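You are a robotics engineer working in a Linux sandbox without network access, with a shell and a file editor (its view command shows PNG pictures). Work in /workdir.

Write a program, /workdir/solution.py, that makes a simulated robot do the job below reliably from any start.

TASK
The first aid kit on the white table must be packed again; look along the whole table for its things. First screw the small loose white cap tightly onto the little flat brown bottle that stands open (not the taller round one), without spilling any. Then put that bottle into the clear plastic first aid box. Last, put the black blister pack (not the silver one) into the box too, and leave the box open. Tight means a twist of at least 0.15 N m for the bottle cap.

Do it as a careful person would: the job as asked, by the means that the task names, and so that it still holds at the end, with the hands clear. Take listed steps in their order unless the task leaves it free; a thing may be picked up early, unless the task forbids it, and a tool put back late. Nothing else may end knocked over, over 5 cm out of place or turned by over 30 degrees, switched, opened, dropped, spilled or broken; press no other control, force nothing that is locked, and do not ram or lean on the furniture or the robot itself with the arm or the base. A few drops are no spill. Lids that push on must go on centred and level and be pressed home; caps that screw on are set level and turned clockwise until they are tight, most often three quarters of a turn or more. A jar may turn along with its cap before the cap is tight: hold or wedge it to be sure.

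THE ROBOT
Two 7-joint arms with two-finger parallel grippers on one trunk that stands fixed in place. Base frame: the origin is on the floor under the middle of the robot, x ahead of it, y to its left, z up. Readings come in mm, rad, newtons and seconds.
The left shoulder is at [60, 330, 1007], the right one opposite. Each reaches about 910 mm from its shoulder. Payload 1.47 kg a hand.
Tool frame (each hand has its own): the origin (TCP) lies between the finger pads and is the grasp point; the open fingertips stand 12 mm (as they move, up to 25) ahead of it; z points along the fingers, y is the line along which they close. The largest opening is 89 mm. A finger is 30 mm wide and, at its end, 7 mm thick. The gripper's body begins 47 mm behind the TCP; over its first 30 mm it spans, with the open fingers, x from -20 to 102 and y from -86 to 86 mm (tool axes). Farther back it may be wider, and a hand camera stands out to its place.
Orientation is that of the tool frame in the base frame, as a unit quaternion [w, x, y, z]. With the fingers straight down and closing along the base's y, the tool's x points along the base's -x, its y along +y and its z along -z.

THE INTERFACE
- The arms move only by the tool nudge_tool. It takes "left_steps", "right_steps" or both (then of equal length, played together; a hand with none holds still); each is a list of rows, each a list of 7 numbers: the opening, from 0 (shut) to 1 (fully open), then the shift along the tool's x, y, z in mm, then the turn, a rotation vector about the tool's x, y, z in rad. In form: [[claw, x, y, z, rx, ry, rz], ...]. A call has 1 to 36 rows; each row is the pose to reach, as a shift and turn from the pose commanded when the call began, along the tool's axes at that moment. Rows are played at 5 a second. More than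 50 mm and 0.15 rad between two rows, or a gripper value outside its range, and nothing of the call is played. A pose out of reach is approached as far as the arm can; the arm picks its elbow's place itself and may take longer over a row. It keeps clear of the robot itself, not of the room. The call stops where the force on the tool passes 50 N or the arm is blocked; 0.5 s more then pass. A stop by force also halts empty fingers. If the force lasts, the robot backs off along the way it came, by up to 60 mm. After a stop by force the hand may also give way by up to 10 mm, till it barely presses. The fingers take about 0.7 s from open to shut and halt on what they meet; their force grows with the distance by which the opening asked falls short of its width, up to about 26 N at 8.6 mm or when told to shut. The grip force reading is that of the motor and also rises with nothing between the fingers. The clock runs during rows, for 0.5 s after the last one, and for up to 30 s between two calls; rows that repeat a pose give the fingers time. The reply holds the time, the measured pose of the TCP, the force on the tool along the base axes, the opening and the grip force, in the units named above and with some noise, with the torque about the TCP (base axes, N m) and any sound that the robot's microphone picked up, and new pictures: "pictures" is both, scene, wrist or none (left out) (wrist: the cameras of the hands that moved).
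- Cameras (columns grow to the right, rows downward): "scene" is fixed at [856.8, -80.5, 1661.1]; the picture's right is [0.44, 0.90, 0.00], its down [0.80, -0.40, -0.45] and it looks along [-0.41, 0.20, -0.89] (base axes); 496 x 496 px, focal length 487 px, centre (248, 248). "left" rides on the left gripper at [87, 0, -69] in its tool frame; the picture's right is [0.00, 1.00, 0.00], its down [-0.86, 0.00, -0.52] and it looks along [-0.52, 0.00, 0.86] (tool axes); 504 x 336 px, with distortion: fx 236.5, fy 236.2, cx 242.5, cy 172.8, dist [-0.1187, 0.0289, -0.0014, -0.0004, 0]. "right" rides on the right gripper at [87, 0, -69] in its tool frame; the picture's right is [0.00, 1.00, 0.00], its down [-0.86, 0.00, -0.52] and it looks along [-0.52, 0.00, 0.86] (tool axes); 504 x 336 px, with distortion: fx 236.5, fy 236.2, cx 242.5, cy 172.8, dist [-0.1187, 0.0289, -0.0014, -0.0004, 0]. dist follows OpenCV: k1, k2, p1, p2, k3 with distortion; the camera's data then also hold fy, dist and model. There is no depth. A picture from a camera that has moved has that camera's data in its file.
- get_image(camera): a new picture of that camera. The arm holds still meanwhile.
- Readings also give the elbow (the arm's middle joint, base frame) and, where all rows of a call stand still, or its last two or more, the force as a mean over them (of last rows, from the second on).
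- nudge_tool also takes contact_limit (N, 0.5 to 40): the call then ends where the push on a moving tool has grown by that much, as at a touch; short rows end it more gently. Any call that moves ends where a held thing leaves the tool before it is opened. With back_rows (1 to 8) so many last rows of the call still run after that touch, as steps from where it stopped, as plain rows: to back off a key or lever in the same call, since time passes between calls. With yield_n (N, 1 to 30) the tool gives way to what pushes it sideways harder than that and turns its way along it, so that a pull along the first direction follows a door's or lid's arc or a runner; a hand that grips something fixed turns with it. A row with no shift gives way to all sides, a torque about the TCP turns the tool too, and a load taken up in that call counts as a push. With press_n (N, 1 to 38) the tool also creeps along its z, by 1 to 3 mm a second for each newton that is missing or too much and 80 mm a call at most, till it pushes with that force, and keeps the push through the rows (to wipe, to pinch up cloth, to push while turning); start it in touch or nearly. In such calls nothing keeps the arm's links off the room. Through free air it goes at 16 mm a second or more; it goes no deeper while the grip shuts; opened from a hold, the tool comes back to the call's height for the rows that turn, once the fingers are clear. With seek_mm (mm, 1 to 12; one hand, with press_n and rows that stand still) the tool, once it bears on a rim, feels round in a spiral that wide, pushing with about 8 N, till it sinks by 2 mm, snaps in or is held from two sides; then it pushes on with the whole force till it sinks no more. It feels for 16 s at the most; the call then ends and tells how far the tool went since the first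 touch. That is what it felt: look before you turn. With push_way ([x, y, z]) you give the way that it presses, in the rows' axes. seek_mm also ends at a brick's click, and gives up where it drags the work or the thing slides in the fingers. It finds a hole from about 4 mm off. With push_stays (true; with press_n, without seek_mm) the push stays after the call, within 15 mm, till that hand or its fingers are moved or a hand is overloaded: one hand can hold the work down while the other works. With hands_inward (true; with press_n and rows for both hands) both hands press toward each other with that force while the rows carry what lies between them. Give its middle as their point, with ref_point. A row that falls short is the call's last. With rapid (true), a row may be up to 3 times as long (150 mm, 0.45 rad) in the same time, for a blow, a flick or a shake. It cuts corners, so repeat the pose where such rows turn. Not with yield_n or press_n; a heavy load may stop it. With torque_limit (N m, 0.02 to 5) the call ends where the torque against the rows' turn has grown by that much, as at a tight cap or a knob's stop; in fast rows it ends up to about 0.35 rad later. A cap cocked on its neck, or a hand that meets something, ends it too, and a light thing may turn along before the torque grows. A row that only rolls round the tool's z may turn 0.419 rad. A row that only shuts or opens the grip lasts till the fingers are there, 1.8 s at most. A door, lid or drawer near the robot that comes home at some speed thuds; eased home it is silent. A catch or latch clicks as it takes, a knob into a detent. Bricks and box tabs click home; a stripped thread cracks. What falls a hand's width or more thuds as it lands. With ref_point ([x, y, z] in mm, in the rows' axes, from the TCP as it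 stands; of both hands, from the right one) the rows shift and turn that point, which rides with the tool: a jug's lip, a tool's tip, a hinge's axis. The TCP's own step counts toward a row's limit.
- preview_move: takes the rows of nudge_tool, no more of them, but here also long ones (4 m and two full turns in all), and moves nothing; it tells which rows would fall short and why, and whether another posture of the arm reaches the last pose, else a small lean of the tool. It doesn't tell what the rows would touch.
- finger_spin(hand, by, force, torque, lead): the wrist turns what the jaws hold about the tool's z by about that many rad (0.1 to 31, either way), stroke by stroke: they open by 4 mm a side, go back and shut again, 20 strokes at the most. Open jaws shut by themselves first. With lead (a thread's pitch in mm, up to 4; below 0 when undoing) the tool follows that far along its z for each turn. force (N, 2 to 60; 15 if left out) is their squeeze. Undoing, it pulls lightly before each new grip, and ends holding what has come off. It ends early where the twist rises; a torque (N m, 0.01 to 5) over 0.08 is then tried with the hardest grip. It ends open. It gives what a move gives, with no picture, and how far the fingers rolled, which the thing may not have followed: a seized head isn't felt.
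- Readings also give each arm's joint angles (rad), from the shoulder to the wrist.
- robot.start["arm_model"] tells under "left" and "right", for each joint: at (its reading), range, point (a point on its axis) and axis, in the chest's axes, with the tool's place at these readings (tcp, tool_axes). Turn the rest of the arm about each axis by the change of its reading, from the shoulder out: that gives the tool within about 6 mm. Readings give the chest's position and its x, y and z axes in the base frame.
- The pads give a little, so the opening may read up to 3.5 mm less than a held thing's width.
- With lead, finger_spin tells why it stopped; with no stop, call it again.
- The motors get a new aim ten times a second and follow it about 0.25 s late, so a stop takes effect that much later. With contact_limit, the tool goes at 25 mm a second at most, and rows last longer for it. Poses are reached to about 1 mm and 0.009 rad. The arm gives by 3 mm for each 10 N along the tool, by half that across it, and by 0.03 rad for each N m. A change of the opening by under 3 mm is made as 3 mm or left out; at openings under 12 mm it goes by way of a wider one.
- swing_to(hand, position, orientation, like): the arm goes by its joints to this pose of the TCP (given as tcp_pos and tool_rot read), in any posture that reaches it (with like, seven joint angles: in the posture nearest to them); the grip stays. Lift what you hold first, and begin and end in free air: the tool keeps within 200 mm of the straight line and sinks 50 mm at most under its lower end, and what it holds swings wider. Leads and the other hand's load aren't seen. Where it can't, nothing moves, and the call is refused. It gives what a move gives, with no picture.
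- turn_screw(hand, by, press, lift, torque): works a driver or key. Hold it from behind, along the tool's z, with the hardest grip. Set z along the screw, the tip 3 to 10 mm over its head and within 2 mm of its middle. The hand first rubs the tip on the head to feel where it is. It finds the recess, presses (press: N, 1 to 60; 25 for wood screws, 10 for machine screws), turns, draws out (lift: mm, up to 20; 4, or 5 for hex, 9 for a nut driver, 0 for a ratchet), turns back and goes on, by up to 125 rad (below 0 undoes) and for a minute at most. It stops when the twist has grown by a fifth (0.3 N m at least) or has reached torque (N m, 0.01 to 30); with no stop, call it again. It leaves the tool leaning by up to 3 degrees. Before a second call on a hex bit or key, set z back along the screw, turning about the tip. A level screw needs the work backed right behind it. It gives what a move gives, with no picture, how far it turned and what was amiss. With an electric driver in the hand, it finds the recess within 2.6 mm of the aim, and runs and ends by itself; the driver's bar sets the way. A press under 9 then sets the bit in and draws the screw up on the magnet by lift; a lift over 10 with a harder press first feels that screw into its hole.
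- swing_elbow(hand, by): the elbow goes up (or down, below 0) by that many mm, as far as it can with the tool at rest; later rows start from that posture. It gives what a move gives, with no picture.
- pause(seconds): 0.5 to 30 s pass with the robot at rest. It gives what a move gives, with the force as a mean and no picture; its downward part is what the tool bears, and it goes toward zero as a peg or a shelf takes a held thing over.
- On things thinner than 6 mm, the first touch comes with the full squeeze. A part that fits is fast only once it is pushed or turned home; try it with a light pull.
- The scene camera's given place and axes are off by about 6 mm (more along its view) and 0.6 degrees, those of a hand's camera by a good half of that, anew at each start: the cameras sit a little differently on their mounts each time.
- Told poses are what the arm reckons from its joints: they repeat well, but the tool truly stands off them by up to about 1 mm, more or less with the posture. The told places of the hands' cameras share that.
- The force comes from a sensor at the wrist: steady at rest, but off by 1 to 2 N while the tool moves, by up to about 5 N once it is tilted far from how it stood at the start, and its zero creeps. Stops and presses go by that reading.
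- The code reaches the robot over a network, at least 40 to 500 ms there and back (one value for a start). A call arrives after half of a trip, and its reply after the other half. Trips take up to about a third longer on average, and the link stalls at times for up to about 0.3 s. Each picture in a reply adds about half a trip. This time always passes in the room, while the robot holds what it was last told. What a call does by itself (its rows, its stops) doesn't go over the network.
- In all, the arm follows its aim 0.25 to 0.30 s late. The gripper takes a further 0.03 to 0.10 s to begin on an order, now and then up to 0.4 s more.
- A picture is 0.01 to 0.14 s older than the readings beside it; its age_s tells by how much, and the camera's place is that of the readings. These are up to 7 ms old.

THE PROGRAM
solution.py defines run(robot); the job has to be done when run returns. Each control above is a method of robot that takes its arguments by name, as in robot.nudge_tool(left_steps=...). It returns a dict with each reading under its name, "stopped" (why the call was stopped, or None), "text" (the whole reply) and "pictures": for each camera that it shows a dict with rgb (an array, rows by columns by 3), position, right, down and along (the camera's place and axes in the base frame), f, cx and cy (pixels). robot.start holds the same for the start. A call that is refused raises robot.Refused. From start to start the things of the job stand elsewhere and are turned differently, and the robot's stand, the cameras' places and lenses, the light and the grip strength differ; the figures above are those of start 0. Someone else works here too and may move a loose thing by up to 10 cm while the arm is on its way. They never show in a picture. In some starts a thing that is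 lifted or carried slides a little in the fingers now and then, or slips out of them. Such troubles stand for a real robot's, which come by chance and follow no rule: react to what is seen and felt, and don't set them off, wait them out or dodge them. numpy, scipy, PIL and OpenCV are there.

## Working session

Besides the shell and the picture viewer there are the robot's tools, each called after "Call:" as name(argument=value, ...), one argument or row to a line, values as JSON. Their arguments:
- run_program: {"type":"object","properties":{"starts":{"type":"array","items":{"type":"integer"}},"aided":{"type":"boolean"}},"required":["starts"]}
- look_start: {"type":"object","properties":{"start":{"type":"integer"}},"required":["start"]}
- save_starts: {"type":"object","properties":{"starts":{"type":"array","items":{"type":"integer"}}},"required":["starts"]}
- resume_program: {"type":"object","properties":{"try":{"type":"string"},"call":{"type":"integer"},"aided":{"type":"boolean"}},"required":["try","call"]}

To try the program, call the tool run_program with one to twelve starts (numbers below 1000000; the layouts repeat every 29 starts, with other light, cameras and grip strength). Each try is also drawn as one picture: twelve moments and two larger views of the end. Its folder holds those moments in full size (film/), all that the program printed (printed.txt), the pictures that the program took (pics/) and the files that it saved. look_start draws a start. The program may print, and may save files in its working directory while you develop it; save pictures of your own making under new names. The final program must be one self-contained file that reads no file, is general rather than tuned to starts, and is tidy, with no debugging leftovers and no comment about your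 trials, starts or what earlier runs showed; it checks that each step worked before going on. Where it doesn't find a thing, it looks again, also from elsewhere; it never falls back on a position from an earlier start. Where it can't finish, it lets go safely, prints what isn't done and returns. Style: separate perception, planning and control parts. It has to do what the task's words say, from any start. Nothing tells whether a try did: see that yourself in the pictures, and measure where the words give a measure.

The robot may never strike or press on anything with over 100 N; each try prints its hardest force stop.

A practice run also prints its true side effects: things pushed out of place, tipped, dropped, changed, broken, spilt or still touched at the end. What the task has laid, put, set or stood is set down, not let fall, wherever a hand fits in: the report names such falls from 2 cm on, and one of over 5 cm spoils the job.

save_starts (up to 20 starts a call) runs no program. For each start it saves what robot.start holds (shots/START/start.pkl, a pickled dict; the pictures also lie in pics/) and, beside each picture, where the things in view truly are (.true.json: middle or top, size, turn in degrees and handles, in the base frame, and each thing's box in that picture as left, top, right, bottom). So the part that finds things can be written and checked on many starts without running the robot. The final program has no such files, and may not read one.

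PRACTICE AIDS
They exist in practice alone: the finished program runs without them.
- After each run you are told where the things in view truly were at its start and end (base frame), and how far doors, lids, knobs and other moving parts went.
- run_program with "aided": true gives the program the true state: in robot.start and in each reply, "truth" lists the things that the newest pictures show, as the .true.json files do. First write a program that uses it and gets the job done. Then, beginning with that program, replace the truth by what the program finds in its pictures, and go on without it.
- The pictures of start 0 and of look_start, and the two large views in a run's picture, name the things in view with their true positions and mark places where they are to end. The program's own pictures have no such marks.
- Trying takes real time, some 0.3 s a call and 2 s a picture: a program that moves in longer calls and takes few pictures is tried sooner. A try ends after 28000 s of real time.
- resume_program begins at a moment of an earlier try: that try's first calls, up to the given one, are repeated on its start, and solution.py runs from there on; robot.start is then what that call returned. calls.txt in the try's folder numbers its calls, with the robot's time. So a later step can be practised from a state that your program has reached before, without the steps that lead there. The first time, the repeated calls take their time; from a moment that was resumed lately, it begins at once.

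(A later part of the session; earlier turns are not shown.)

```bash
cd /workdir/dev; cat src/e_task.py
```

```text
# ======================================================================================================
# The job
# ======================================================================================================

NAMES = {"bottle": "flat brown bottle", "cap": "white cap", "pack": "black blister pack", "box": "first aid box"}
TIGHT_TWIST = 0.15
AIMED_TWIST = 0.23
MOST_ATTEMPTS = 5

# The part of the room where the table's things may lie, and the spots over it from which the hands look for them.
TABLE_AREA = (np.array([260.0, -900.0]), np.array([1000.0, 540.0]))
LOOKOUTS = ([("left", (700, 200, 1000)), ("left", (560, 250, 1000)), ("left", (450, 280, 1000)),
             ("right", (700, -160, 1000)), ("right", (560, -200, 1000)), ("right", (450, -130, 1000))],
            [("left", (640, 300, 1060)), ("left", (520, 60, 1060)), ("left", (410, 90, 1000)), ("left", (440, 350, 1060)),
             ("right", (620, -30, 1060)), ("right", (680, -450, 1100)), ("right", (500, -520, 1100)),
             ("right", (440, -330, 1060))])
LOOK_TILT = rad(25)         # the hand's camera then looks straight down


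class Job:
    def __init__(self, robot):
        self.link = Link(robot)
        arms = {side: Arm(robot.start, side) for side in ("left", "right")}
        self.hands = {side: Hand(self.link, arm) for side, arm in arms.items()}
        self.left, self.right = self.hands["left"], self.hands["right"]
        self.world = World()
        self.planner = Planner(arms, self.world)
        self.eyes = Eyes(self.link)
        self.holding = {}           # by side: the plan under which a thing is carried; None for one held where it stands
        self.edge_felt = False

    # ---- looking ----

    def find(self, kind, views, area, near=None):
        finder = FINDERS["capped bottle" if kind == "bottle" and self.world.capped else kind]
        return finder(views, area._replace(edge=self.world.edge), near)

    def locate(self, kind, views, area, near=None):
        place = self.find(kind, views, area, near)
        if place:
            self.world.note(kind, place)
        return place

    def survey(self, *kinds):
        """Find things anywhere on the table or in the box, looking from more places until all are found."""
        views, wanted = [], list(kinds)
        for lookouts in LOOKOUTS:
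            for side, group in groupby(lookouts, key=lambda lookout: lookout[0]):
                hand = self.hands[side]
                hand.withdraw()
                for _, position in group:
                    hand.swing(Pose(np.array(position, float), 0.0, LOOK_TILT))
                    if hand.opening < FULL_OPENING:
                        hand.set_fingers(FULL_OPENING)
                    views.append(self.eyes.view(hand))
                hand.park()
            wanted = [kind for kind in wanted if not self.locate_anywhere(kind, views)]
            if not wanted:
                return views
        raise Setback("the " + " and the ".join(NAMES[kind] for kind in wanted) + " could not be found")

    def locate_anywhere(self, kind, views):
        box = None if kind == "box" else self.world.places.get("box")
        if kind == "cap" and "bottle" in self.world.places:
            self.world.capped = wears_cap(views, self.world.places["bottle"])
            if self.world.capped:
                self.world.places.pop("cap", None)
                return True
        return bool(self.locate(kind, views, Area(*TABLE_AREA, box))
                    or box and kind != "cap" and self.locate(kind, views, Area.round(box.xy, 120, box, inside=True)))

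    def surroundings(self, place, radius):
        return Area.round(place.xy, radius, self.world.places["box"], self.world.in_box(place.xy))

    def look_again(self, hand, kind):
        """Find a thing near its last known place in a new picture of a hand's camera."""
        last = self.world.places[kind]
        return self.locate(kind, [self.eyes.view(hand)], self.surroundings(last, 130), last)

    def still_there(self, hand, kind):
        """Whether a close look shows a thing where it was measured from farther off."""
        known = self.world.places[kind]
        seen = self.find(kind, [self.eyes.view(hand)], self.surroundings(known, 60), known)
        return bool(seen) and distance(seen.xy, known.xy) < 8 and abs(wrap(seen.yaw - known.yaw, PERIOD[kind])) < rad(12)

    def look_round(self):
        views = self.survey("box", "bottle", "cap", "pack")
        self.world.edge = table_edge(views, self.world.seen_at)
        if self.world.edge is None:
            raise Setback("the table's edge could not be found")
        known = [solid(kind, place) for kind, place in self.world.places.items()]
        self.world.clutter = table_clutter(views, Area(*TABLE_AREA), self.world.edge, known)

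    def inspect_box(self, *kinds):
        """Measure the box and map what lies in it; tells which of some things are among that."""
        self.right.park()
        poses = self.planner.box_lookouts(LOOK_TILT)
        if poses is None:
            raise Setback("the box is out of reach")
        self.left.travel(poses[0], FULL_OPENING)
        views = [self.eyes.view(self.left)]
        self.left.move(poses[1])
        views.append(self.eyes.view(self.left))
        box = self.locate("box", views, Area.round(self.world.places["box"].xy, 130))
        if box is None:
            raise Setback("the box is not where it was")
        inside = {kind for kind in kinds if self.locate(kind, views, Area.round(box.xy, 120, box, inside=True))}
        self.world.contents = box_contents(views, box, [solid(kind, self.world.places[kind]) for kind in inside])
        return inside

    def feel_edge(self):
        """Feel exactly how far away the table's edge is."""
        hand, way = self.left, self.planner.edge_touch()
        if way is None:
            raise Setback("the table's edge is out of reach")
        hand.travel(over(way[0], DRAG_GRIP.width), DRAG_GRIP.width)
        hand.move(over(way[0], hand.opening, TABLE_Z + 12))
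        hand.move(way[0], step=3, contact_limit=3)
        touched = hand.try_move(way[1], step=1.0, contact_limit=2.5)
        touch = hand.pose.point((FINGER_HALF - 0.5, 0, 0))[:2]
        hand.move(way[0])
        if not touched:
            raise Setback("the table's edge is not where it was seen")
        self.world.edge, self.edge_felt = self.world.edge._replace(xy=touch), True

    # ---- taking and putting ----

    def reach(self, make_plan):
        """Bring the fingers over a thing, looking on the way; a thing that has moved is planned for anew."""
        for _ in range(4):
            plan = make_plan()
            if plan is None:
                return None
            hand, kind = self.hands[plan.side], plan.grip.kind
            for other in self.hands.values():
                if other is not hand and other.side not in self.holding:
                    other.park()
            hand.travel(plan.approach()[0], plan.grip.opening)
            for last_look in (False, True):
                hand.way_out = []
                plan = self.look_and_adjust(hand, plan)
                if plan is None:
                    break
                hand.way_out = plan.approach()[::-1]
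                hand.move(plan.approach()[1], step=20)
                if last_look or self.still_there(hand, kind):
                    return plan
                hand.move(plan.approach()[0], step=20)
        raise Setback(f"the {NAMES[kind]} does not stay in place")

    def look_and_adjust(self, hand, plan):
        """The plan for the thing's place as it is seen now; None if a new plan is needed."""
        kind = plan.grip.kind
        place = self.look_again(hand, kind)
        if place:
            return plan.adjusted(place)
        hand.withdraw()
        if not self.look_again(hand, kind):
            raise Setback(f"the {NAMES[kind]} is not where it was")
        return None

    def close_on(self, plan):
        if not self.hands[plan.side].grasp(plan.grasp, plan.grip):
            raise Setback(f"the fingers did not close on the {NAMES[plan.grip.kind]}")
        self.holding[plan.side] = None

    def carry(self, plan, poses, step):
        hand = self.hands[plan.side]
        self.holding[plan.side], hand.way_out = plan, []
        for pose in poses:
            if distance(pose.position, hand.pose.position) + 100 * abs(pose.yaw - hand.pose.yaw) < 2.5:
                continue
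            if not hand.carry(pose, plan.grip, step):
                del self.holding[plan.side]
                raise Setback(f"the {NAMES[plan.grip.kind]} slipped out of the fingers")

    def transfer(self, make_plan, step=15.0):
        """Take a thing and set it down at its goal; tells whether there was a way to."""
        plan = self.reach(make_plan)
        if plan is None:
            return False
        hand = self.hands[plan.side]
        self.close_on(plan)
        self.carry(plan, [plan.grasp.raised(plan.lift), *plan.onward[:-1]], step)
        hand.set_down(plan.onward[-1])
        del self.holding[plan.side]
        self.world.note(plan.grip.kind, plan.goal)
        hand.move(over(hand.pose, hand.width), step=15)
        return True

    def bring_nearer(self, grips, side, hold=None):
        goal = self.planner.nearer_spot(grips[0].kind, side, hold)
        if goal is None or not self.transfer(lambda: self.planner.shift(grips, goal), step=11):
            raise Setback(f"there is no room to take the {NAMES[grips[0].kind]}")

    # ---- capping the bottle ----

    def hold_bottle(self):
        """Stand the bottle where both hands can work on it, and hold it there with the left hand."""
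        for _ in range(4):
            hold = self.reach(lambda: self.planner.hold_at(self.world.places["bottle"]))
            if hold:
                self.close_on(hold)
                return hold
            goal = self.planner.station()
            if goal is None or not self.transfer(lambda: self.planner.shift(BODY_GRIPS, goal), step=11):
                raise Setback("there is no way to bring the bottle between the hands")
        raise Setback("the bottle does not stay between the hands")

    def seat_cap(self, plan, hold):
        """Set the held cap on the neck; gives the hand's pose with the cap sunk over it."""
        hand, rim = self.right, plan.grasp.position[2] + BOTTLE_HEIGHT
        for radius in (4, 6, 8):
            self.carry(plan, [hold.cap_pose(BOTTLE_HEIGHT + 35)], 20)
            neck = find_neck(self.eyes.view(hand), hold.place)
            if neck is None:
                raise Setback("the bottle's mouth is not to be seen")
            above = hold.cap_pose(BOTTLE_HEIGHT + 10, neck)
            hand.move(above, step=5, contact_limit=4)
            hand.feel_down(24)
            touch = hand.pose.position[2]
            if touch > rim - CAP_SEAT_DEPTH + 2:
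                hand.seek(radius)
            height = hand.pose.position[2]
            sunk = touch - height > CAP_SEAT_DEPTH - 2 or abs(rim - CAP_SEAT_DEPTH - height) < 2
            if sunk and abs(rim - CAP_SEAT_DEPTH - height) < 7 and hand.holds(CAP_GRIP.width):
                return above._replace(position=hand.pose.position)
            hand.move(hand.pose.raised(12), step=4)
        raise Setback("the cap did not go onto the neck")

    def put_cap_on(self, hold):
        plan = self.reach(lambda: self.planner.fetch_cap(hold))
        if plan is None:
            self.let_go()
            self.bring_nearer([CAP_GRIP], "right", hold)
            raise Setback("the cap had to be moved within reach")
        self.close_on(plan)
        self.carry(plan, [plan.grasp.raised(plan.lift)], 20)
        seat = self.seat_cap(plan, hold)
        self.holding["right"], self.world.capped = None, True
        self.world.note("bottle", hold.place._replace(xy=seat.position[:2]))
        del self.world.places["cap"]
        return seat

    def take_cap_on_neck(self, hold):
        """Take hold of a cap that sits on the neck already."""
        seat = hold.cap_pose(BOTTLE_HEIGHT - CAP_SEAT_DEPTH)
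        self.right.travel(seat.raised(45), CAP_GRIP.opening)
        self.close_on(Plan("right", CAP_GRIP, hold.place, seat))
        return seat

    def screw_cap(self, seat):
        """Turn the seated cap clockwise, stroke by stroke, until the wrist feels that it is tight."""
        hand, done, best, slack = self.right, 0.0, 0.0, self.right.twist

        def pose(turn):
            return seat._replace(yaw=seat.yaw - turn).raised(-THREAD_PITCH * (done + turn) / (2 * np.pi))

        def turn():
            return seat.yaw - hand.pose.yaw

        for stroke in range(12):
            if stroke:
                hand.set_fingers(CAP_GRIP.width + 11)
                hand.move(pose(0))
                slack = hand.twist
                hand.set_fingers(0, pose(0))
                if not hand.holds(CAP_GRIP.width) or not self.left.holds(FACE_GRIP.width):
                    raise Setback("the cap or the bottle is no longer in the fingers")
            if best < 0.06:
                hand.try_move(pose(STROKE), torque_limit=0.08)
            while best < AIMED_TWIST and turn() < STROKE - rad(3):
                hand.try_move(pose(turn() + rad(4)))
                best = max(best, hand.twist - slack)
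            done += turn()
            if best >= AIMED_TWIST or (best > TIGHT_TWIST + 0.03 and turn() > rad(60)):
                break
        return best, done

    def cap_bottle(self):
        hold = self.hold_bottle()
        seat = self.take_cap_on_neck(hold) if self.world.capped else self.put_cap_on(hold)
        twist, angle = self.screw_cap(seat)
        if twist < TIGHT_TWIST:
            raise Setback("the cap does not get tight")
        print(f"The cap is tight: {twist:.2f} N m after {np.degrees(angle):.0f} degrees.")

    # ---- packing ----

    def stow_bottle(self):
        if self.inspect_box("bottle") and self.planner.berths():
            return
        if not self.transfer(self.planner.stow_bottle):
            self.bring_nearer(BODY_GRIPS, "left")
            raise Setback("the bottle had to be moved within reach")
        if not self.inspect_box("bottle"):
            raise Setback("the bottle is not to be seen in the box")

    def slide_pack_to_edge(self):
        for _ in range(6):
            if self.planner.pack_overhangs(spare=2.0):
                return
            plan = self.reach(self.planner.drag_pack)
            if plan is None:
                break
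            hand = self.hands[plan.side]
            hand.way_out = []
            hand.drag(plan.onward[:-1])
            hand.move(over(hand.pose, hand.width), step=20)
            self.world.note("pack", plan.goal)
            if not self.look_again(hand, "pack"):
                raise Setback("the pack did not come along")
        raise Setback("there is no way to slide the pack to the table's edge")

    def stow_pack(self):
        for _ in range(3):
            if self.world.in_box(self.world.places["pack"].xy):
                break
            if not self.edge_felt:
                self.feel_edge()
            self.slide_pack_to_edge()
            self.inspect_box("bottle")
            self.transfer(self.planner.stow_pack)
        if self.inspect_box("bottle", "pack") != {"bottle", "pack"}:
            raise Setback("the bottle and the pack are not both to be seen in the box")

    # ---- the whole ----

    def put_back(self, hand, plan):
        """Set a carried thing down on bare table: a bottle that is just over it at once, else where it came from."""
        release = plan.refuge()
        height = hand.pose.position[2] - release.position[2]
        if plan.grip.kind == "bottle" and abs(height) < 2 * LOW_LIFT and not self.world.in_box(hand.pose.position):
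            release = hand.pose.raised(-height)
        else:
            safe = max(height, RIM_HEIGHT + SLIDE_ROOM)
            for pose in (hand.pose.raised(safe - height), release.raised(safe)):
                hand.carry(pose, plan.grip, 15)
        hand.set_down(release)

    def let_go(self):
        """Put down whatever is carried, open both hands and take them away."""
        for hand in (self.right, self.left):
            plan = self.holding.pop(hand.side, None)
            if plan and hand.holds(plan.grip.width):
                self.put_back(hand, plan)
            elif over(hand.pose, hand.width).position[2] > hand.pose.position[2] + 5:
                hand.set_fingers(hand.width + (10 if self.world.in_box(hand.pose.position) else 22))
            hand.park()

    def persist(self, step, *kinds):
        """Do a step; after a setback let go, look for its things anew and do it again. Tells whether it got done."""
        for attempt in range(1, MOST_ATTEMPTS + 1):
            try:
                self.let_go()
                if attempt > 1 and kinds:
                    self.survey("box", *kinds)
                step()
                return True
            except Setback as setback:
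                print(f"Attempt {attempt}: {setback}.")
        return False

    def run(self):
        steps = [("find the things on the table", self.look_round),
                 ("screw the cap onto the bottle", self.cap_bottle, "bottle", "cap"),
                 ("put the bottle into the box", self.stow_bottle, "bottle"),
                 ("put the black blister pack into the box", self.stow_pack, "pack")]
        while steps and self.persist(*steps[0][1:]):
            steps.pop(0)
        if not self.persist(lambda: None):
            steps.append(("take the hands away",))
        print("Not done: " + "; ".join(step[0] for step in steps) + "." if steps else "The kit is packed.")


def run(robot):
    Job(robot).run()
```

```bash
cd /workdir/dev; cat src/c_planning.py
```

```text
# ======================================================================================================
# Planning
# ======================================================================================================

def hand_corners(opening):
    low, high = hand_blocks(opening)
    return np.array([(x, side * b[1], z) for a, b in zip(low, high)
                     for x, side, z in product((a[0], b[0]), (-1, 1), (a[2], b[2]))])


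def hand_gaps(pose, opening, cloud, most=30.0):
    """Each obstacle point's distance from the gripper, capped at `most`."""
    local = (cloud - pose.position) @ pose.axes
    local[:, 1] = np.abs(local[:, 1])
    gaps = np.full(len(cloud), float(most))
    for low, high in zip(*hand_blocks(opening)):
        outside = np.maximum(np.maximum(low - local, local - high), 0)
        gaps = np.minimum(gaps, np.sqrt(np.einsum("ij,ij->i", outside, outside)))
    return gaps


def clearance(pose, opening, cloud, most=30.0):
    near = np.linalg.norm(cloud - pose.point((20, 0, -100)), axis=1) < 190 + most
    return float(hand_gaps(pose, opening, cloud[near], most).min(initial=most))


def column(place, local, top, bottom=0.0):
    return np.vstack([place.points(local, h) for h in np.linspace(bottom, top, int((top - bottom) / 14) + 2)])


def solid(kind, place):
    """A thing's surface as obstacle points."""
    if kind == "bottle":
        return np.vstack([column(place, outline(BOTTLE_HALF), BOTTLE_SHOULDER),
                          column(place, ring(CAP_RADIUS, 10), BOTTLE_HEIGHT + 4, BOTTLE_SHOULDER)])
    if kind == "cap":
        return column(place, ring(CAP_RADIUS, 10), CAP_HEIGHT)
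    if kind == "pack":
        return place.points(outline(PACK_HALF), PACK_HEIGHT)
    walls = [place.points(outline(half), height) for half, height in
             zip(np.linspace(FLOOR_HALF, MOUTH_HALF, 5), np.linspace(FLOOR_HEIGHT, RIM_HEIGHT, 5))]
    return np.vstack(walls + [column(place, outline(RIM_HALF), RIM_HEIGHT, RIM_HEIGHT - 8),
                              place.points(outline(LID_HALF), LID_HEIGHT)])


@dataclass
class World:
    """What is known of the table."""
    places: dict = field(default_factory=dict)
    seen_at: list = field(default_factory=list)                                # spots known to be table
    clutter: np.ndarray = field(default_factory=lambda: np.zeros((0, 2)))      # spots where other things lie
    contents: np.ndarray = field(default_factory=lambda: np.zeros((0, 2)))     # taken spots of the box's floor
    edge: Place = None                                                         # the table's front edge, facing inward
    capped: bool = False                                                       # whether the cap sits on the bottle

    def note(self, kind, place):
        self.places[kind] = place
        self.seen_at += list(place.points(outline(LID_HALF, 300))[:, :2]) if kind == "box" else [place.xy]

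    def obstacles(self, *ignored):
        clouds = [solid(kind, place) for kind, place in self.places.items() if kind not in ignored]
        return np.vstack(clouds + [column(Place(np.zeros(2)), self.contents, FLOOR_HEIGHT + 40, FLOOR_HEIGHT + 12)])

    def clutter_cloud(self):
        return column(Place(np.zeros(2)), self.clutter, 42.0, 14.0)

    def footprints(self, *ignored):
        """A search tree over everything that takes up room on the table."""
        return cKDTree(np.vstack([self.obstacles(*ignored)[:, :2], self.clutter]))

    def beyond(self, xy):
        """How far a spot lies outside the part of the table that is known to be there, from the things on it."""
        return float(np.max(np.r_[0, np.min(self.seen_at, axis=0) - xy, xy - np.max(self.seen_at, axis=0)]))

    def in_box(self, xy):
        return bool(np.all(np.abs(self.places["box"].local(xy)) < MOUTH_HALF))

    def leftmost(self):
        return max((xy[1] for xy in self.seen_at), default=0.0)

    def side_limit(self):
        """How far left the arm may go: the wall is some way beyond anything that lies on the table."""
        return max(FREE_Y, self.leftmost() + 80)


class Arm:
    """An arm's kinematics, and the postures that the robot's own controller will pass through."""
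    LINK_RADII = np.array([0, 0, 75, 100, 70, 70, 55])

    def __init__(self, start, side):
        model, chest, frame = start["arm_model"][side], start["chest position"], np.array(start["chest axes"])
        self.side, self.sign = side, (1 if side == "left" else -1)
        self.zero, self.limits = np.array(model["at"]), np.array(model["range"])
        self.pivots = np.array(model["point"]) @ frame + chest
        self.spins = np.array(model["axis"]) @ frame
        self.spins /= np.linalg.norm(self.spins, axis=1, keepdims=True)
        self.tcp, self.tool = np.array(model["tcp"]) @ frame + chest, (np.array(model["tool_axes"]) @ frame).T
        self.base = self.pivots[0, :2]

    def azimuth(self, xy):
        return float(np.arctan2(*(xy[:2] - self.base)[::-1]))

    def forward(self, joints):
        """The TCP, the tool's axes, and each joint's pivot and axis."""
        rotation, shift, pivots, spins = np.eye(3), np.zeros(3), [], []
        for pivot, spin, angle in zip(self.pivots, self.spins, joints - self.zero):
            pivots.append(rotation @ pivot + shift)
            spins.append(rotation @ spin)
            rotation = rotation @ cv2.Rodrigues(spin * angle)[0]
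            shift = pivots[-1] - rotation @ pivot
        return rotation @ self.tcp + shift, rotation @ self.tool, np.array(pivots), np.array(spins)

    def solve(self, joints, pose, free=(0, 1, 2, 3, 4, 5, 6), rounds=6):
        """The least joint motion that brings the tool to a pose; None if it does not get there."""
        joints, free = np.array(joints, float), list(free)
        for _ in range(rounds):
            tcp, axes, pivots, spins = self.forward(joints)
            error = np.r_[pose.position - tcp, 300 * cv2.Rodrigues(pose.axes @ axes.T)[0].ravel()]
            if np.linalg.norm(error) < 1.0:
                return joints
            jacobian = np.r_[np.cross(spins, tcp - pivots).T, 300 * spins.T][:, free]
            change = jacobian.T @ np.linalg.solve(jacobian @ jacobian.T + 30 * np.eye(6), error)
            joints[free] += change * min(1.0, 0.3 / np.abs(change).max())
        return None

    def posture(self, pose):
        """The plain elbow-up posture for a pose."""
        azimuth = self.azimuth(pose.position)
        seed = [-self.sign * azimuth, 0.3, 0, 1.8, 0, 1.0, self.sign * (pose.yaw - azimuth)]
        return self.solve(seed, pose, free=(0, 1, 3, 4, 5, 6), rounds=40)

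    def at_ease(self, joints, side_limit):
        """Away from the joints' stops, from a straight elbow or wrist (where the elbow swings out) and the wall."""
        if joints is None or np.any(joints < self.limits[:, 0] + 0.12) or np.any(joints > self.limits[:, 1] - 0.12):
            return False
        reach_left = (self.forward(joints)[2][:, 1] + self.LINK_RADII).max()
        return joints[3] > 0.66 and joints[5] > 0.27 and reach_left < side_limit

    def follow(self, joints, route, side_limit):
        """The posture after going through a route's poses in straight lines; None if it is awkward anywhere."""
        for start, end in zip(route, route[1:]):
            for pose in start.towards(end, 40, 0.2):
                joints = self.solve(joints, pose)
                if not self.at_ease(joints, side_limit):
                    return None
        return joints

    def entry(self, pose):
        """The pose high up and well within reach from which the hand comes down to a pose."""
        out = pose.position[:2] - self.base
        xy = self.base + out * np.clip(np.linalg.norm(out), 440, 580) / np.linalg.norm(out)
        return pose._replace(position=np.array([xy[0], min(xy[1], FREE_Y - 200), SWING_Z]))

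    def can_do(self, route, side_limit, opening):
        """Whether the arm can swing to a route's entry and then follow the route."""
        route = [self.entry(route[0])] + route
        corners = hand_corners(opening)
        if any(pose.point(corners)[:, 1].max() > side_limit for pose in route):
            return False
        joints = self.posture(route[0])
        return self.at_ease(joints, side_limit) and self.follow(joints, route, side_limit) is not None


class Grip(NamedTuple):
    """A way of taking a thing from above."""
    kind: str
    opening: float          # on the way down
    width: float            # on the thing
    closing: tuple          # openings to ask for, one after another, until the grip is firm
    tip_height: float       # of the fingers' lowest corner over the thing's foot
    top: float              # of the thing
    tilts: tuple            # degrees, the best first
    turns: tuple            # of the hand against the thing, in degrees
    ahead: float = 0.0      # of the thing's middle from the fingers' middle

    def pose(self, place, yaw, tilt):
        """Leaning pads take a thing that lies between them near their lower corner."""
        back = 0.0 if self.ahead else 8.0 * np.sign(tilt)
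        height = self.tip_height + (FINGER_HALF - back) * np.sin(tilt)
        return Pose(np.zeros(3), yaw, tilt).with_point_at(
            (-back, 0, fingertip(self.width)), at_height(place.xy - self.ahead * heading(yaw), place.z + height))


ANY_TURN = tuple(range(0, 360, 15))
# A thing may slide in the fingers, so each is taken deep between the pads wherever there is room for that.
FACE_GRIP = Grip("bottle", 54, 2 * BOTTLE_HALF[1], (24, 19), 34, BOTTLE_HEIGHT + 4, (0, 12, 22, 30), (0, 180))
SIDE_GRIP = FACE_GRIP._replace(opening=76, width=2 * BOTTLE_HALF[0], closing=(47, 42), turns=(90, 270))
BODY_GRIPS = (FACE_GRIP, FACE_GRIP._replace(tip_height=44), SIDE_GRIP, SIDE_GRIP._replace(tip_height=44))
CAP_GRIP = Grip("cap", 48, 2 * CAP_RADIUS, (0,), 2, CAP_HEIGHT, (0, 12, 22), ANY_TURN)
# The pack is too flat for that as it lies. It is slid part way over the table's edge, where the fingers reach below it.
DRAG_GRIP = Grip("pack", 24, 24, (), PACK_HEIGHT, PACK_HEIGHT, (0, 12, 22), ANY_TURN)
PACK_INSET = 7.5            # of the overhanging pack's middle from the edge
DRAG_LAG = 1.5              # the pack stays this far behind the fingertips that slide it
PACK_GRIP = Grip("pack", FULL_OPENING, sum(PACK_HALF), (60, 55, 50), -16, PACK_HEIGHT, (0, 5, 8, 12), (0,),
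                 ahead=PACK_INSET + FINGER_HALF + 2.5)

PERIOD = {"bottle": np.pi, "pack": np.pi / 2, "box": np.pi, "cap": 1e-6}     # turns after which a thing looks alike
LOW_LIFT = 5.0
SLIDE_ROOM = 24.0           # left under a carried thing where it passes over something
HOLD_YAWS = rad([116, 108, 88])     # the sides from which the left hand may hold the bottle
STROKE = rad(80)            # how far the right hand can turn the cap and keep clear of the left


def over(pose, opening, height=CLEAR_Z):
    """The pose straight above, with the hand's lowest point at a given height."""
    return pose.raised(height - pose.point(hand_corners(opening))[:, 2].min())


def along(poses, step=15.0):
    return [pose for start, end in zip(poses, poses[1:]) for pose in start.towards(end, step, step / 80)]


class Plan(NamedTuple):
    """How a hand takes a thing and where it goes with it."""
    side: str
    grip: Grip
    place: Place            # of the thing
    grasp: Pose
    lift: float = 0.0
    onward: tuple = ()      # poses after the lift; at the last one the thing stands at its goal
    goal: Place = None

    def approach(self):
        """The poses from which the hand looks on its way in: well clear, and just short of the thing."""
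        return [over(self.grasp, self.grip.opening),
                over(self.grasp, self.grip.opening, self.place.z + self.grip.top + 9)]

    def route(self):
        route = [*self.approach(), self.grasp, self.grasp.raised(self.lift), *self.onward]
        return route + [over(route[-1], self.grip.opening)] if self.goal else route

    def refuge(self):
        """A pose in which the thing can be set down again on bare table."""
        return self.grasp

    def adjusted(self, place):
        """The same plan for a slightly different place of the thing; None if that differs too much."""
        turn = wrap(place.yaw - self.place.yaw, PERIOD[self.grip.kind])
        if distance(place.xy, self.place.xy) > 12 or abs(turn) > rad(12):
            return None
        xy = place.xy + turned(self.grasp.position[:2] - self.place.xy, turn)
        grasp = Pose(np.r_[xy, self.grasp.position[2]], self.grasp.yaw + turn, self.grasp.tilt)
        return self._replace(place=self.place._replace(xy=place.xy, yaw=self.place.yaw + turn), grasp=grasp)


class HoldPlan(Plan):
    """The left hand's hold on the bottle: from the side and leaning, to leave the neck free for the right hand."""

    @classmethod
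    def at(cls, place):
        position = at_height(place.xy + 25 * heading(place.yaw), place.z + 51)
        return cls("left", FACE_GRIP._replace(closing=(0,)), place, Pose(position, place.yaw, rad(-45)))

    def approach(self):
        """The first look is from high up, since the bottle's distance is hard to judge from the side."""
        return [self.grasp.shifted(height * UP - back * self.grasp.axes[:, 2]) for back, height in ((85, 95), (50, 0))]

    def cap_pose(self, height, xy=None):
        """The right hand's pose at the start of a stroke, with the foot of its cap at a height over the table."""
        place = Place(self.place.xy if xy is None else xy, z=TABLE_Z + height)
        return CAP_GRIP.pose(place, self.grasp.yaw - np.pi + STROKE / 2, 0.0)


class EdgePlan(Plan):
    """The grasp on the pack's overhanging end; the fingers keep their distance from the table's edge."""

    def refuge(self):
        return self.onward[0].raised(-LOW_LIFT)

    def adjusted(self, place):
        inward, aside = Place(self.place.xy, self.grasp.yaw).local(place.xy)
        if not overhangs(inward + PACK_INSET, place.yaw - self.grasp.yaw) or abs(aside) > 12:
            return None
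        shift = turned((0, aside), self.grasp.yaw)
        return self._replace(place=self.place._replace(xy=self.place.xy + shift), grasp=self.grasp.shifted(np.r_[shift, 0]))


def overhangs(inset, turn, spare=0.0):
    """Whether the pack lies far enough over the table's edge, and square enough, to be taken (mm and degrees to spare)."""
    return inset < PACK_INSET + 6 - spare and abs(wrap(turn, PERIOD["pack"])) < rad(9 - spare)


class Berth(NamedTuple):
    """A place for the pack in the box, with the hand's pose there and the room round both."""
    goal: Place
    release: Pose
    room: float = 0.0

    def gaps(self, cloud):
        """Each obstacle point's distance from the opened hand or from the pack's way down."""
        beside = np.maximum(np.abs(self.goal.local(cloud)) - max(PACK_HALF), 0)
        return np.minimum(hand_gaps(self.release, PACK_GRIP.width + 10, cloud), np.linalg.norm(beside, axis=1))


def first(items):
< truncated lines 296-339 >
...            - min(room, 20) - 3 * clearance(grasp, grip.opening, clutter, 10))
                rated.append((cost, Plan(side, grip, place, grasp)))
        return rated

    def _free_spots(self, near, room, kind):
        """Spots of bare table with this much room round them, the nearest first."""
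        spots = np.array(list(product(np.arange(-300, 301, 15), repeat=2))) + near
        spots = spots[self.world.footprints(kind).query(spots)[0] > room]
        return sorted((spot for spot in spots if self.world.beyond(spot) < 45),
                      key=lambda spot: distance(spot, near) + self.world.beyond(spot))

    def _low_ways(self, kind, goal):
        """Ways over bare table to a goal, as their corners: from roomy ones to narrow ones."""
        start, taken = self.world.places[kind].xy, self.world.footprints(kind)

        def free(a, b, room):
            spots = np.linspace(a, b, 40)
            leaving = taken.query(start)[0] - 2 + np.linalg.norm(spots - start, axis=1) / 4
            return np.all(taken.query(spots)[0] >= np.minimum(np.minimum(room, leaving), taken.query(goal)[0] - 2))

        for room in (55, 80, 40):
            if free(start, goal, room):
                yield []
            else:
                corners = [spot for spot in self._free_spots((start + goal) / 2, room, kind)
                           if free(start, spot, room) and free(spot, goal, room)]
                if corners:
                    yield [min(corners, key=lambda spot: distance(start, spot) + distance(spot, goal))]

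    def _releases(self, grasps, goal, least_room=3):
        """(cost, plan, pose) for each pose in which a grasp sets its thing down, as it stood, at a goal."""
        obstacles = self.world.obstacles(grasps[0][1].grip.kind) if grasps else None
        for cost, plan in grasps:
            grip, period = plan.grip, PERIOD[plan.grip.kind]
            least = wrap(goal.yaw - plan.place.yaw, period)
            for turn in (least, least - np.copysign(period, least)):
                release = grip.pose(goal, plan.grasp.yaw + turn, plan.grasp.tilt)
                room = clearance(release, grip.width + 10, obstacles) if self._within_reach(plan.side, release) else 0
                if room > least_room:
                    yield cost + 4 * abs(turn) - min(room, 15), plan._replace(goal=goal), release

    def _low_carry(self, grasps, goal, lift):
        """Move a thing just over the table, turning it on the way or at the goal."""
        for corners in self._low_ways(grasps[0][1].grip.kind, goal.xy) if grasps else ():
            rated = []
            for (cost, plan, release), late in product(self._releases(grasps, goal), (False, True)):
                yaw = plan.grasp.yaw if late else (plan.grasp.yaw + release.yaw) / 2
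                way = [plan.grip.pose(goal._replace(xy=xy), yaw, release.tilt) for xy in corners + late * [goal.xy]] + [release]
                onward = (*(pose.raised(lift) for pose in way), release)
                rated.append((cost + late, plan._replace(lift=lift, onward=onward)))
            plan = self._best(rated)
            if plan:
                return plan
        return None

    def _high_carry(self, plan, low, release, height):
        """Stay low for as long as the table is bare, then rise by a height, go across and come down."""
        way = along([low, release.raised(low.position[2] - release.position[2])])
        roomy = list(takewhile(lambda pair: pair[1] > 29, zip(way, self._rooms(plan, way))))
        foot = roomy[-1][0] if roomy else low
        top = foot.raised(height)
        return plan._replace(onward=(low, foot, top, release.raised(top.position[2] - release.position[2]), release))

    def _over_the_rim(self, grasps, goal, least_room=3):
        return self._best([(cost, self._high_carry(plan._replace(lift=LOW_LIFT), plan.grasp.raised(LOW_LIFT), release,
                                                   RIM_HEIGHT + SLIDE_ROOM - LOW_LIFT))
                           for cost, plan, release in self._releases(grasps, goal, least_room)])

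    def shift(self, grips, goal):
        """Move a thing across the table: just over it where the way is free, else over what lies between."""
        return (first(self._low_carry(self._grasps(grip, self.arms), goal, LOW_LIFT) for grip in grips)
                or first(self._over_the_rim(self._grasps(grip, self.arms), goal) for grip in grips))

    def nearer_spot(self, kind, side, hold=None):
        """A roomy spot where a thing is within easy reach of a hand, also while the other one holds the bottle."""
        base, place = self.arms[side].base, self.world.places[kind]
        spots = self._free_spots(base + (place.xy - base) * min(1, 560 / distance(place.xy, base)), 90, kind)
        return first(Place(spot, place.yaw) for spot in spots
                     if distance(spot, place.xy) > 30 and (hold is None or self.beside(hold, spot)))

    # ---- for the capping ----

    def hold_at(self, place, least_room=10):
        """The left hand's hold on the bottle at a place, if both hands can work on it there."""
        turn = wrap(place.yaw - HOLD_YAWS.mean(), PERIOD["bottle"])
        hold = HoldPlan.at(place._replace(yaw=HOLD_YAWS.mean() + turn))
        others = np.vstack([self.world.obstacles("bottle"), self.world.clutter_cloud()])
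        seat = hold.cap_pose(BOTTLE_HEIGHT - CAP_SEAT_DEPTH)
        way = along(hold.route(), 30)[::-1]
        if (abs(turn) < rad(24) and all(clearance(pose, hold.grip.opening, others) > least_room for pose in way)
                and self._arm_can("left", hold.route())
                and self._arm_can("right", [seat.raised(48), seat, seat._replace(yaw=seat.yaw - STROKE)])):
            return hold
        return None

    def beside(self, hold, xy, spare=15.0):
        """Whether the right hand can come down at a spot while the left one holds the bottle, with its wrist out behind."""
        entry, wrist = self.arms["right"].entry(Pose(at_height(xy, 0), 0.0)).position, hold.grasp.point((0, 0, -247))
        return (distance(xy, hold.place.xy) > 60 + 3 * spare
                and min(distance(xy, wrist[:2]), distance(entry[:2], wrist[:2])) > 220 + spare)

    def station(self):
        """A place where the bottle can be held and capped even if it stands a little askew, beside the cap if possible."""
        between_hands = (self.arms["left"].base + self.arms["right"].base) / 2 + (510, -20)
        places = [Place(spot, yaw) for spot in self._free_spots(between_hands, 60, "bottle")[:300] for yaw in HOLD_YAWS]
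        if "cap" in self.world.places:
            places.sort(key=lambda place: not self.beside(HoldPlan.at(place), self.world.places["cap"].xy))
        return first(place for place in places
                     if all(self.hold_at(place._replace(yaw=place.yaw + turn), 13) for turn in rad([-4, 4])))

    def fetch_cap(self, hold):
        """The right hand takes the cap, upright, and brings it over the held bottle."""
        if not self.beside(hold, self.world.places["cap"].xy, spare=0.0):
            return None
        holder = hold.grasp.point(np.vstack([hand_corners(hold.grip.width), at_height(ring(45), -70)]))
        lift = BOTTLE_HEIGHT + 35
        above = hold.cap_pose(lift)
        return self._best([(cost + 6 * abs(plan.grasp.yaw - above.yaw), plan._replace(lift=lift, onward=(above,)))
                           for cost, plan in self._grasps(CAP_GRIP._replace(tilts=(0,)), ["right"], also=holder)])

    # ---- for the box ----

    def box_lookouts(self, tilt):
        """Two poses from which the left hand's camera looks down into the box."""
        xy = self.world.places["box"].xy
        routes = ([Pose(at_height(xy + (-70, middle + aside), TABLE_Z + height), 0.0, tilt) for aside in (40, -40)]
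                  for height in (170, 220, 270) for middle in (0, -40))
        return first(route for route in routes if self._arm_can("left", route))

    def _in_box(self, *ignored):
        obstacles = self.world.obstacles(*ignored)
        return obstacles[np.all(np.abs(self.world.places["box"].local(obstacles)) < LID_HALF, axis=1)]

    def _floor_places(self, half, turns, obstacles):
        """(room, place) for each place on the box's floor where a thing fits, square with the walls."""
        box, taken = self.world.places["box"], cKDTree(obstacles[:, :2])
        footprint = np.array(list(product(*(np.linspace(-h, h, 9) for h in half))))
        spots = box.points(list(product(*(np.arange(-h + 20, h - 19, 3) for h in FLOOR_HALF))))[:, :2]
        places = [Place(xy, wrap(box.yaw, np.pi) + rad(turn), box.z + FLOOR_HEIGHT) for xy in spots for turn in turns]
        rooms = [taken.query(place.points(footprint)[:, :2])[0].min() for place in places]
        return [(room, place) for room, place in zip(rooms, places) if room > 3]

    def berths(self):
        """The pack's berths, the roomiest first. The fingertips come to stand on the box's floor."""
        obstacles, berths = self._in_box("pack"), []
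        for _, goal in self._floor_places((max(PACK_HALF),) * 2, (0, 90, -90), obstacles):
            for tilt in PACK_GRIP.tilts:
                berth = Berth(goal, PACK_GRIP._replace(tip_height=0).pose(goal, goal.yaw, rad(tilt)))
                if distance(berth.release.point((0, 0, -300))[:2], self.arms["left"].base) < 704:
                    berths.append(berth._replace(room=berth.gaps(obstacles).min() - tilt / 5))
                    break
        return sorted((berth for berth in berths if berth.room > 1), key=lambda berth: -berth.room)

    def stow_bottle(self):
        """The left hand stands the bottle in the box, where it leaves room for the pack."""
        places = self._floor_places(BOTTLE_HALF, (0, 90), self._in_box("bottle"))
        if not places:
            return None
        rooms, goals = map(list, zip(*places))
        clouds = np.array([solid("bottle", goal) for goal in goals])
        spared = np.zeros(len(goals))
        for berth in self.berths()[:200]:
            unsure = np.flatnonzero((spared < min(berth.room, 12))
                                    & (np.linalg.norm(clouds.mean(axis=1)[:, :2] - berth.goal.xy, axis=1) > 55))
            gaps = berth.gaps(clouds[unsure].reshape(-1, 3)).reshape(len(unsure), clouds.shape[1]).min(axis=1)
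            spared[unsure] = np.maximum(spared[unsure], np.minimum(gaps, berth.room))
        grasps = [self._grasps(grip, ["left"]) for grip in BODY_GRIPS]
        inside = self.world.in_box(self.world.places["bottle"].xy)
        order = np.argsort(-np.minimum(spared, rooms) - spared / 10)
        for least in (7, 5, 3, 1.5):
            for options in grasps:
                fitting = (goals[k] for k in order if min(spared[k], rooms[k]) > least
                           and first(self._releases(options, goals[k], least)))
                plan = first(self._low_carry(options, goal, LOW_LIFT) if inside else self._over_the_rim(options, goal, least)
                             for goal in islice(fitting, 6))
                if plan:
                    return plan
        return None

    # ---- for the pack ----

    def _edge_spots(self, inset=PACK_INSET):
        """Places along the table's edge, the nearest to the pack first."""
        edge = self.world.edge
        aside = edge.local(self.world.places["pack"].xy)[1]
        for shift in sorted(range(-450, 101, 15), key=abs):
            place = Place(edge.points((inset, aside + shift))[:2], edge.yaw)
            if place.xy[1] < min(self.world.side_limit() - 105, self.world.leftmost() + 10):
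                yield place

    def edge_touch(self):
        """Poses in which the left hand's fingers, hanging in front of the table, go to meet its edge."""
        things = np.vstack([self.world.obstacles(), self.world.clutter_cloud()])
        for spot in self._edge_spots():
            grasp = PACK_GRIP._replace(width=DRAG_GRIP.width).pose(spot, spot.yaw, 0.0)
            way = [grasp.shifted(np.r_[inward * heading(spot.yaw), 0]) for inward in (-12, 14)]
            if (clearance(way[1], DRAG_GRIP.width, things) > 10
                    and self._arm_can("left", [over(way[0], DRAG_GRIP.width), *way], DRAG_GRIP.width)):
                return way
        return None

    def _edge_grasp(self, spot, tilt=0.0):
        grasp = PACK_GRIP.pose(spot, spot.yaw, tilt)
        lift = LOW_LIFT - PACK_GRIP.tip_height
        inboard = grasp.shifted(np.r_[55 * heading(spot.yaw), lift])
        plan = EdgePlan("left", PACK_GRIP, spot, grasp, lift, (inboard,))
        roomy = min(self._rooms(plan, [grasp, inboard])) > 8
        return plan if roomy and self._arm_can("left", plan.route()) else None

    def drag_pack(self):
        """Slide the pack under the fingertips to a place at the table's edge where the left hand can take it."""
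        start = self.world.places["pack"]
        turn = wrap(self.world.edge.yaw - start.yaw, PERIOD["pack"])
        spots = (spot for spot in self._edge_spots()
                 if all(self._edge_grasp(spot._replace(xy=spot.points((0, aside))[:2])) for aside in (-8, 8)))
        for spot in islice(spots, 4):
            inward, aside = spot.local(start.xy)
            if abs(aside) > (60 if inward > 22 else 5):     # a way along the edge ends well inside it
                spot = spot._replace(xy=spot.points((35, 0))[:2])
            # The fingertips press on the half that stays over the table.
            press = start._replace(xy=start.xy + 8 * heading(spot.yaw - turn))
            goal = Place(spot.points((8 - DRAG_LAG, 0))[:2], start.yaw + turn)
            grasps = [(cost, plan._replace(place=press)) for cost, plan in self._grasps(DRAG_GRIP, ["left"], press)]
            plan = self._low_carry(grasps, goal, 0.0)
            if plan and abs(plan.onward[-1].yaw - plan.grasp.yaw - turn) < 0.01:
                return plan._replace(place=start, goal=spot)
        return None

    def pack_overhangs(self, spare=0.0, tilt=0.0):
        """The grasp on the pack, if it lies ready for that."""
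        pack, edge = self.world.places["pack"], self.world.edge
        inset, aside = edge.local(pack.xy)
        if not overhangs(inset, pack.yaw - edge.yaw, spare):
            return None
        return self._edge_grasp(Place(edge.points((PACK_INSET, aside))[:2], edge.yaw), tilt)

    def stow_pack(self):
        """The left hand takes the overhanging pack, carries it over the rim and the bottle, and lays it in the box."""
        berths, height = self.berths()[:40], FLOOR_HEIGHT + FACE_GRIP.top + 12 - LOW_LIFT
        # The hand leans at the grasp as it will at the release, so that the pack stays level.
        plans = {tilt: self.pack_overhangs(tilt=tilt) for tilt in {berth.release.tilt for berth in berths}}
        return self._best([(-berth.room, self._high_carry(plan._replace(goal=berth.goal), plan.onward[0], berth.release, height))
                           for berth in berths if (plan := plans[berth.release.tilt])])
```

```bash
cd /workdir/dev; cat src/d_control.py; cat src/z_dev.py; cat p/t22.py
```

```text
# ======================================================================================================
# Control
# ======================================================================================================

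class Setback(Exception):
    """A step did not work, and is to be tried again from a fresh look."""


class Link:
    """The robot's controls, with the newest readings."""

    def __init__(self, robot):
        self.robot, self.readings = robot, dict(robot.start)

    def call(self, control, **arguments):
        try:
            reply = getattr(self.robot, control)(**arguments)
        except self.robot.Refused as refusal:
            raise Setback(f"{control} was refused: {refusal}") from refusal
        self.readings.update(reply)
        return reply


class Hand:
    """Moves and feels with one hand."""
    MOST_ROWS = 36

    def __init__(self, link, arm):
        self.link, self.arm, self.side = link, arm, arm.side
        self.opening = FULL_OPENING                 # as asked for
        self.yaw = np.pi                            # tells which whole turn the wrist is in
        self.way_out = []                           # poses that lead back to free air

    def _read(self, name):
        return np.array(self.link.readings[f"{self.side}_{name}"])

    @property
    def axes(self):
        return Rotation.from_quat(np.roll(self._read("tool_rot"), -1)).as_matrix()

    @property
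    def pose(self):
        axes = self.axes
        yaw = self.yaw + wrap(np.arctan2(axes[0, 1], -axes[1, 1]) - self.yaw)
        return Pose(self._read("tcp_pos"), yaw, np.arctan2(axes[2, 0], -axes[2, 2]))

    @property
    def width(self):
        return float(self._read("gripper_width"))

    @property
    def twist(self):
        """The torque against a clockwise turn about the vertical."""
        return float(self._read("torque")[2])

    def holds(self, width, squeeze=6.0):
        return abs(self.width - width) < 5 and self._read("gripper_force") > squeeze

    def _play(self, poses, **options):
        """Go through poses as rows; tells why the robot stopped early, if it did."""
        for first in range(0, len(poses), self.MOST_ROWS):
            here, axes, part = self.pose, self.axes, poses[first:first + self.MOST_ROWS]
            rows = [[self.opening / FULL_OPENING, *(pose.position - here.position) @ axes,
                     *Rotation.from_matrix(axes.T @ pose.axes).as_rotvec()] for pose in part]
            reply = self.link.call("nudge_tool", pictures="none", **options,
                                   **{f"{self.side}_steps": np.array(rows).tolist()})
            self.yaw = (here.yaw + part[-1].yaw) / 2
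            if reply["stopped"]:
                return reply["stopped"]
        return None

    def try_move(self, target, step=45.0, turn=0.13, **options):
        poses = self.pose.towards(target, step, turn) + [target]
        while len(poses) > 20 and abs(poses[-1].yaw - self.pose.yaw) > 2.4:      # a row turns by under half a turn
            stop, poses = self._play(poses[:16], **options), poses[16:]
            if stop:
                return stop
        return self._play(poses, **options)

    def move(self, target, **options):
        stop = self.try_move(target, **options)
        if stop or distance(self.pose.position, target.position) > 8:
            raise Setback(f"the {self.side} hand did not get through: {stop or 'out of reach'}")

    def feel_down(self, depth, force=3.0):
        """Sink slowly until the hand or what it holds touches; tells whether it did."""
        return self.try_move(self.pose.raised(-depth), step=1.0, contact_limit=force) is not None

    def set_fingers(self, opening, pose=None):
        self.opening = float(np.clip(opening, 0, FULL_OPENING))
        pose = pose or self.pose
        return self._play([pose] * 4)

    def seek(self, radius):
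        """Press lightly and feel round until what is held sinks into place."""
        self._play([self.pose] * 3, press_n=6, seek_mm=radius)

    def swing(self, pose):
        joints = self.arm.posture(pose)
        if joints is None:
            raise Setback(f"the {self.side} arm has no posture for a pose")
        orientation = np.roll(Rotation.from_matrix(pose.axes).as_quat(), 1)
        reply = self.link.call("swing_to", hand=self.side, position=pose.position.tolist(),
                               orientation=orientation.tolist(), like=joints.tolist())
        self.yaw = pose.yaw
        if reply["stopped"]:
            raise Setback(f"the {self.side} arm's swing was stopped: {reply['stopped']}")

    def withdraw(self):
        """Go back up to free air."""
        if self.pose.position[2] < SWING_Z - 30:
            if not self.way_out and over(self.pose, self.width).position[2] > self.pose.position[2] + 5:
                self.way_out = [over(self.pose, self.width)]
            while self.way_out:
                self.move(self.way_out.pop(0))
            self.move(self.arm.entry(self.pose))
        self.way_out = []

    def travel(self, pose, opening=None):
        """Go to a pose by way of free air, arriving in the plain posture."""
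        self.withdraw()
        self.swing(self.arm.entry(pose))
        self.opening = self.opening if opening is None else opening
        self.move(pose)

    def park(self):
        rest = Pose(np.array([430.0, self.arm.base[1] - 10 * self.arm.sign, SWING_Z + 40]), 0.0, 0.0)
        if distance(self.pose.position, rest.position) > 10:
            self.withdraw()
            self.swing(rest)

    def grasp(self, pose, grip):
        """Go down round a thing and close on it; tells whether it is held."""
        self.move(pose, step=3, contact_limit=3)
        self.set_fingers(grip.width + 8, pose)
        for opening in grip.closing:
            self.set_fingers(opening, pose)
            if self.holds(grip.width, 12):
                break
        return self.holds(grip.width)

    def carry(self, pose, grip, step):
        """Move with a thing in the fingers; tells whether it is still there."""
        for _ in range(3):
            stop = self.try_move(pose, step=step, turn=step / 170)
            if not self.holds(grip.width):
                self.set_fingers(self.opening)
                if not self.holds(grip.width):
                    return False
            elif stop:
                break
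            if not stop:
                return True
        raise Setback(f"the {self.side} hand did not get through with its load")

    def drag(self, way):
        """Press lightly on what lies under the fingertips and slide it along a way."""
        if not self.feel_down(16, force=2.5):
            raise Setback("the fingertips found nothing to press on")
        start = self.pose
        way = [start] + [pose.raised(start.position[2] - pose.position[2]) for pose in way]
        stop = self._play([pose for a, b in zip(way, way[1:]) for pose in a.towards(b, 6, 0.04)] + way[-1:] * 2, press_n=4)
        if stop:
            raise Setback(f"the sliding was stopped: {stop}")

    def set_down(self, release):
        """Lower what is held until it bears, and let go. It may hang lower in the fingers than it was taken."""
        high = self.pose.position[2] - release.position[2] > SLIDE_ROOM + 6
        if not (high and self.try_move(release.raised(SLIDE_ROOM), step=5, contact_limit=4)):
            self.try_move(release.raised(-6), step=1.5, contact_limit=3)
        if abs(self.pose.position[2] - release.position[2] - SLIDE_ROOM / 2) > SLIDE_ROOM / 2 + 5:
            raise Setback("what is held does not bear where it should")
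        self.set_fingers(self.width + 10, self.pose.raised(0.5))




# ---------------- development overlay ----------------
import pickle, time, traceback
LOG=[]; SHOTS=[]; T0=time.time()
def _f(x): return np.round(np.array(x,float),1).tolist()
_call=Link.call
def call(self,control,**a):
    import sys
    st=[]; f=sys._getframe(1)
    while f:
        if f.f_code.co_name not in('_play','try_move','run','call','<module>','_run') and f.f_code.co_filename==call.__code__.co_filename: st.append(f.f_code.co_name)
        f=f.f_back
    tag='/'.join(st[::-1]); r=_call(self,control,**a); R=self.readings
    if r.get('truth') is not None:
        self.truth=r['truth']
    if control=='get_image':
        c=a['camera']; SHOTS.append(dict(tag=tag,cam=c,pic=r['pictures'][c],truth=r.get('truth'),n=len(LOG)+1,
            **{k:R.get(c+'_'+k) for k in('tcp_pos','tool_rot','gripper_width')})); LOG.append(f"{len(LOG)+1} {tag} pic {c}")
    else:
        h=a.get('hand') or ('left' if 'left_steps' in a else 'right'); g=lambda k:R[h+'_'+k]
        A=Rotation.from_quat(np.roll(g('tool_rot'),-1)).as_matrix()
        LOG.append(f"{len(LOG)+1} {R['t']} {h[0]} {tag} {g('tcp_pos')} y{np.degrees(np.arctan2(A[0,1],-A[1,1])):.0f} t{np.degrees(np.arctan2(A[2,0],-A[2,2])):.0f} F{g('force')} Tz{g('torque')[2]} w{g('gripper_width')}/{g('gripper_force')} q{_f(g('joint angles'))} e{g('elbow')[1]:.0f} {(r['stopped'] or '')[22:95]} {[l for l in r['text'].splitlines() if 'sound' in l or 'heard' in l] or ''}".replace(', ',','))
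    return r
Link.call=call
def note(*a): LOG.append(f"   # "+' '.join(str(x) for x in a)) if False else NOTES.append((len(LOG),' '.join(str(x) for x in a)))
NOTES=[]
TN={'bottle':'antiseptic bottle','cap':'bottle cap','pack':'blister pack','box':'first aid box'}
def _true(link,kind):
    for t in getattr(link,'truth',None) or []:
        if t['name']==TN[kind] and 'centre' in t and (kind!='pack' or t['centre'][1]>-150): return t
_locate=Job.find
def locate(self,kind,views,area,near=None):
    t0=time.process_time(); p=_locate(self,kind,views,area,near); t=_true(self.link,kind)
    e=''
    if p and t: e='ERR '+str(_f([*(p.xy-t['centre'][:2]),np.degrees(wrap(p.yaw-rad(t['yaw']),np.pi if kind!='cap' else 1e-6))]))
    elif t: e='TRUE '+str(t['centre'])
    note('locate',kind,'in'*area.inside,p and _f([*p.xy,np.degrees(p.yaw)]),e,'%.1fs'%(time.process_time()-t0)); return p
Job.find=locate
_neck=find_neck
def find_neck(view,bottle):
    p=_neck(view,bottle); note('neck',None if p is None else _f(p),'bottle',_f(bottle.xy)); return p
_edge=table_edge
def table_edge(*a):
    p=_edge(*a); note('edge',p and _f([*p.xy,np.degrees(p.yaw)])); return p
_print=print
def print(*a): note('PRINT',*a); _print(*a)
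_run=run
def run(robot):
    try: _run(robot)
    except Exception as e:
        print('FAILED',repr(e)[:200]); note(traceback.format_exc())
    finally:
        out=[]
        for i,l in enumerate(['start']+LOG):
            out.append(l); out+=['    # '+t for n,t in NOTES if n==i]
        open('log.txt','w').write('\n'.join(out)+'\n')
        pickle.dump(dict(shots=SHOTS,start={k:v for k,v in robot.start.items()}),open('shots.pkl','wb'))
import sys; A=sys.argv[1:]; sys.argv=sys.argv[:1]; sys.path[:0]=['/workdir/dev']
from plancheck import *
rng=np.random.default_rng(int(A[0])); n=0
for i in range(int(A[0]),29,2):
    S=cam.start(i); arms={s:Arm(S,s) for s in('left','right')}
    for trial in range(int(A[1])):
        w=world(i); P=Planner(arms,w); box=w.places['box']; del w.places['cap']; w.note('bottle',Place(box.xy+(39,-74),0.,735.5)); p0=w.places['pack']
        while True:
            p=Place(p0.xy+rng.uniform(50,100)*heading(rng.uniform(0,7)),p0.yaw+rng.uniform(-.2,.2)); loc=box.local(p.points(outline(PACK_HALF)))
            if np.min(np.max(np.abs(loc)-LID_HALF,axis=1))>5 and loc[:,0].min()>-230 and loc[:,1].max()<285: break
        w.note('pack',p); out=[]
        for k in range(4):
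            if P.pack_overhangs(2.0): break
            q=P.drag_pack(); out.append(desc(q))
            if not q: break
            w.note('pack',q.goal)
        n+=1
        if not P.pack_overhangs(2.0): print(i,'box',R(box.xy),'pack',R(p.xy),'local',R(box.local(p.xy)),round(D(p.yaw)),out,flush=True)
print(n)
```

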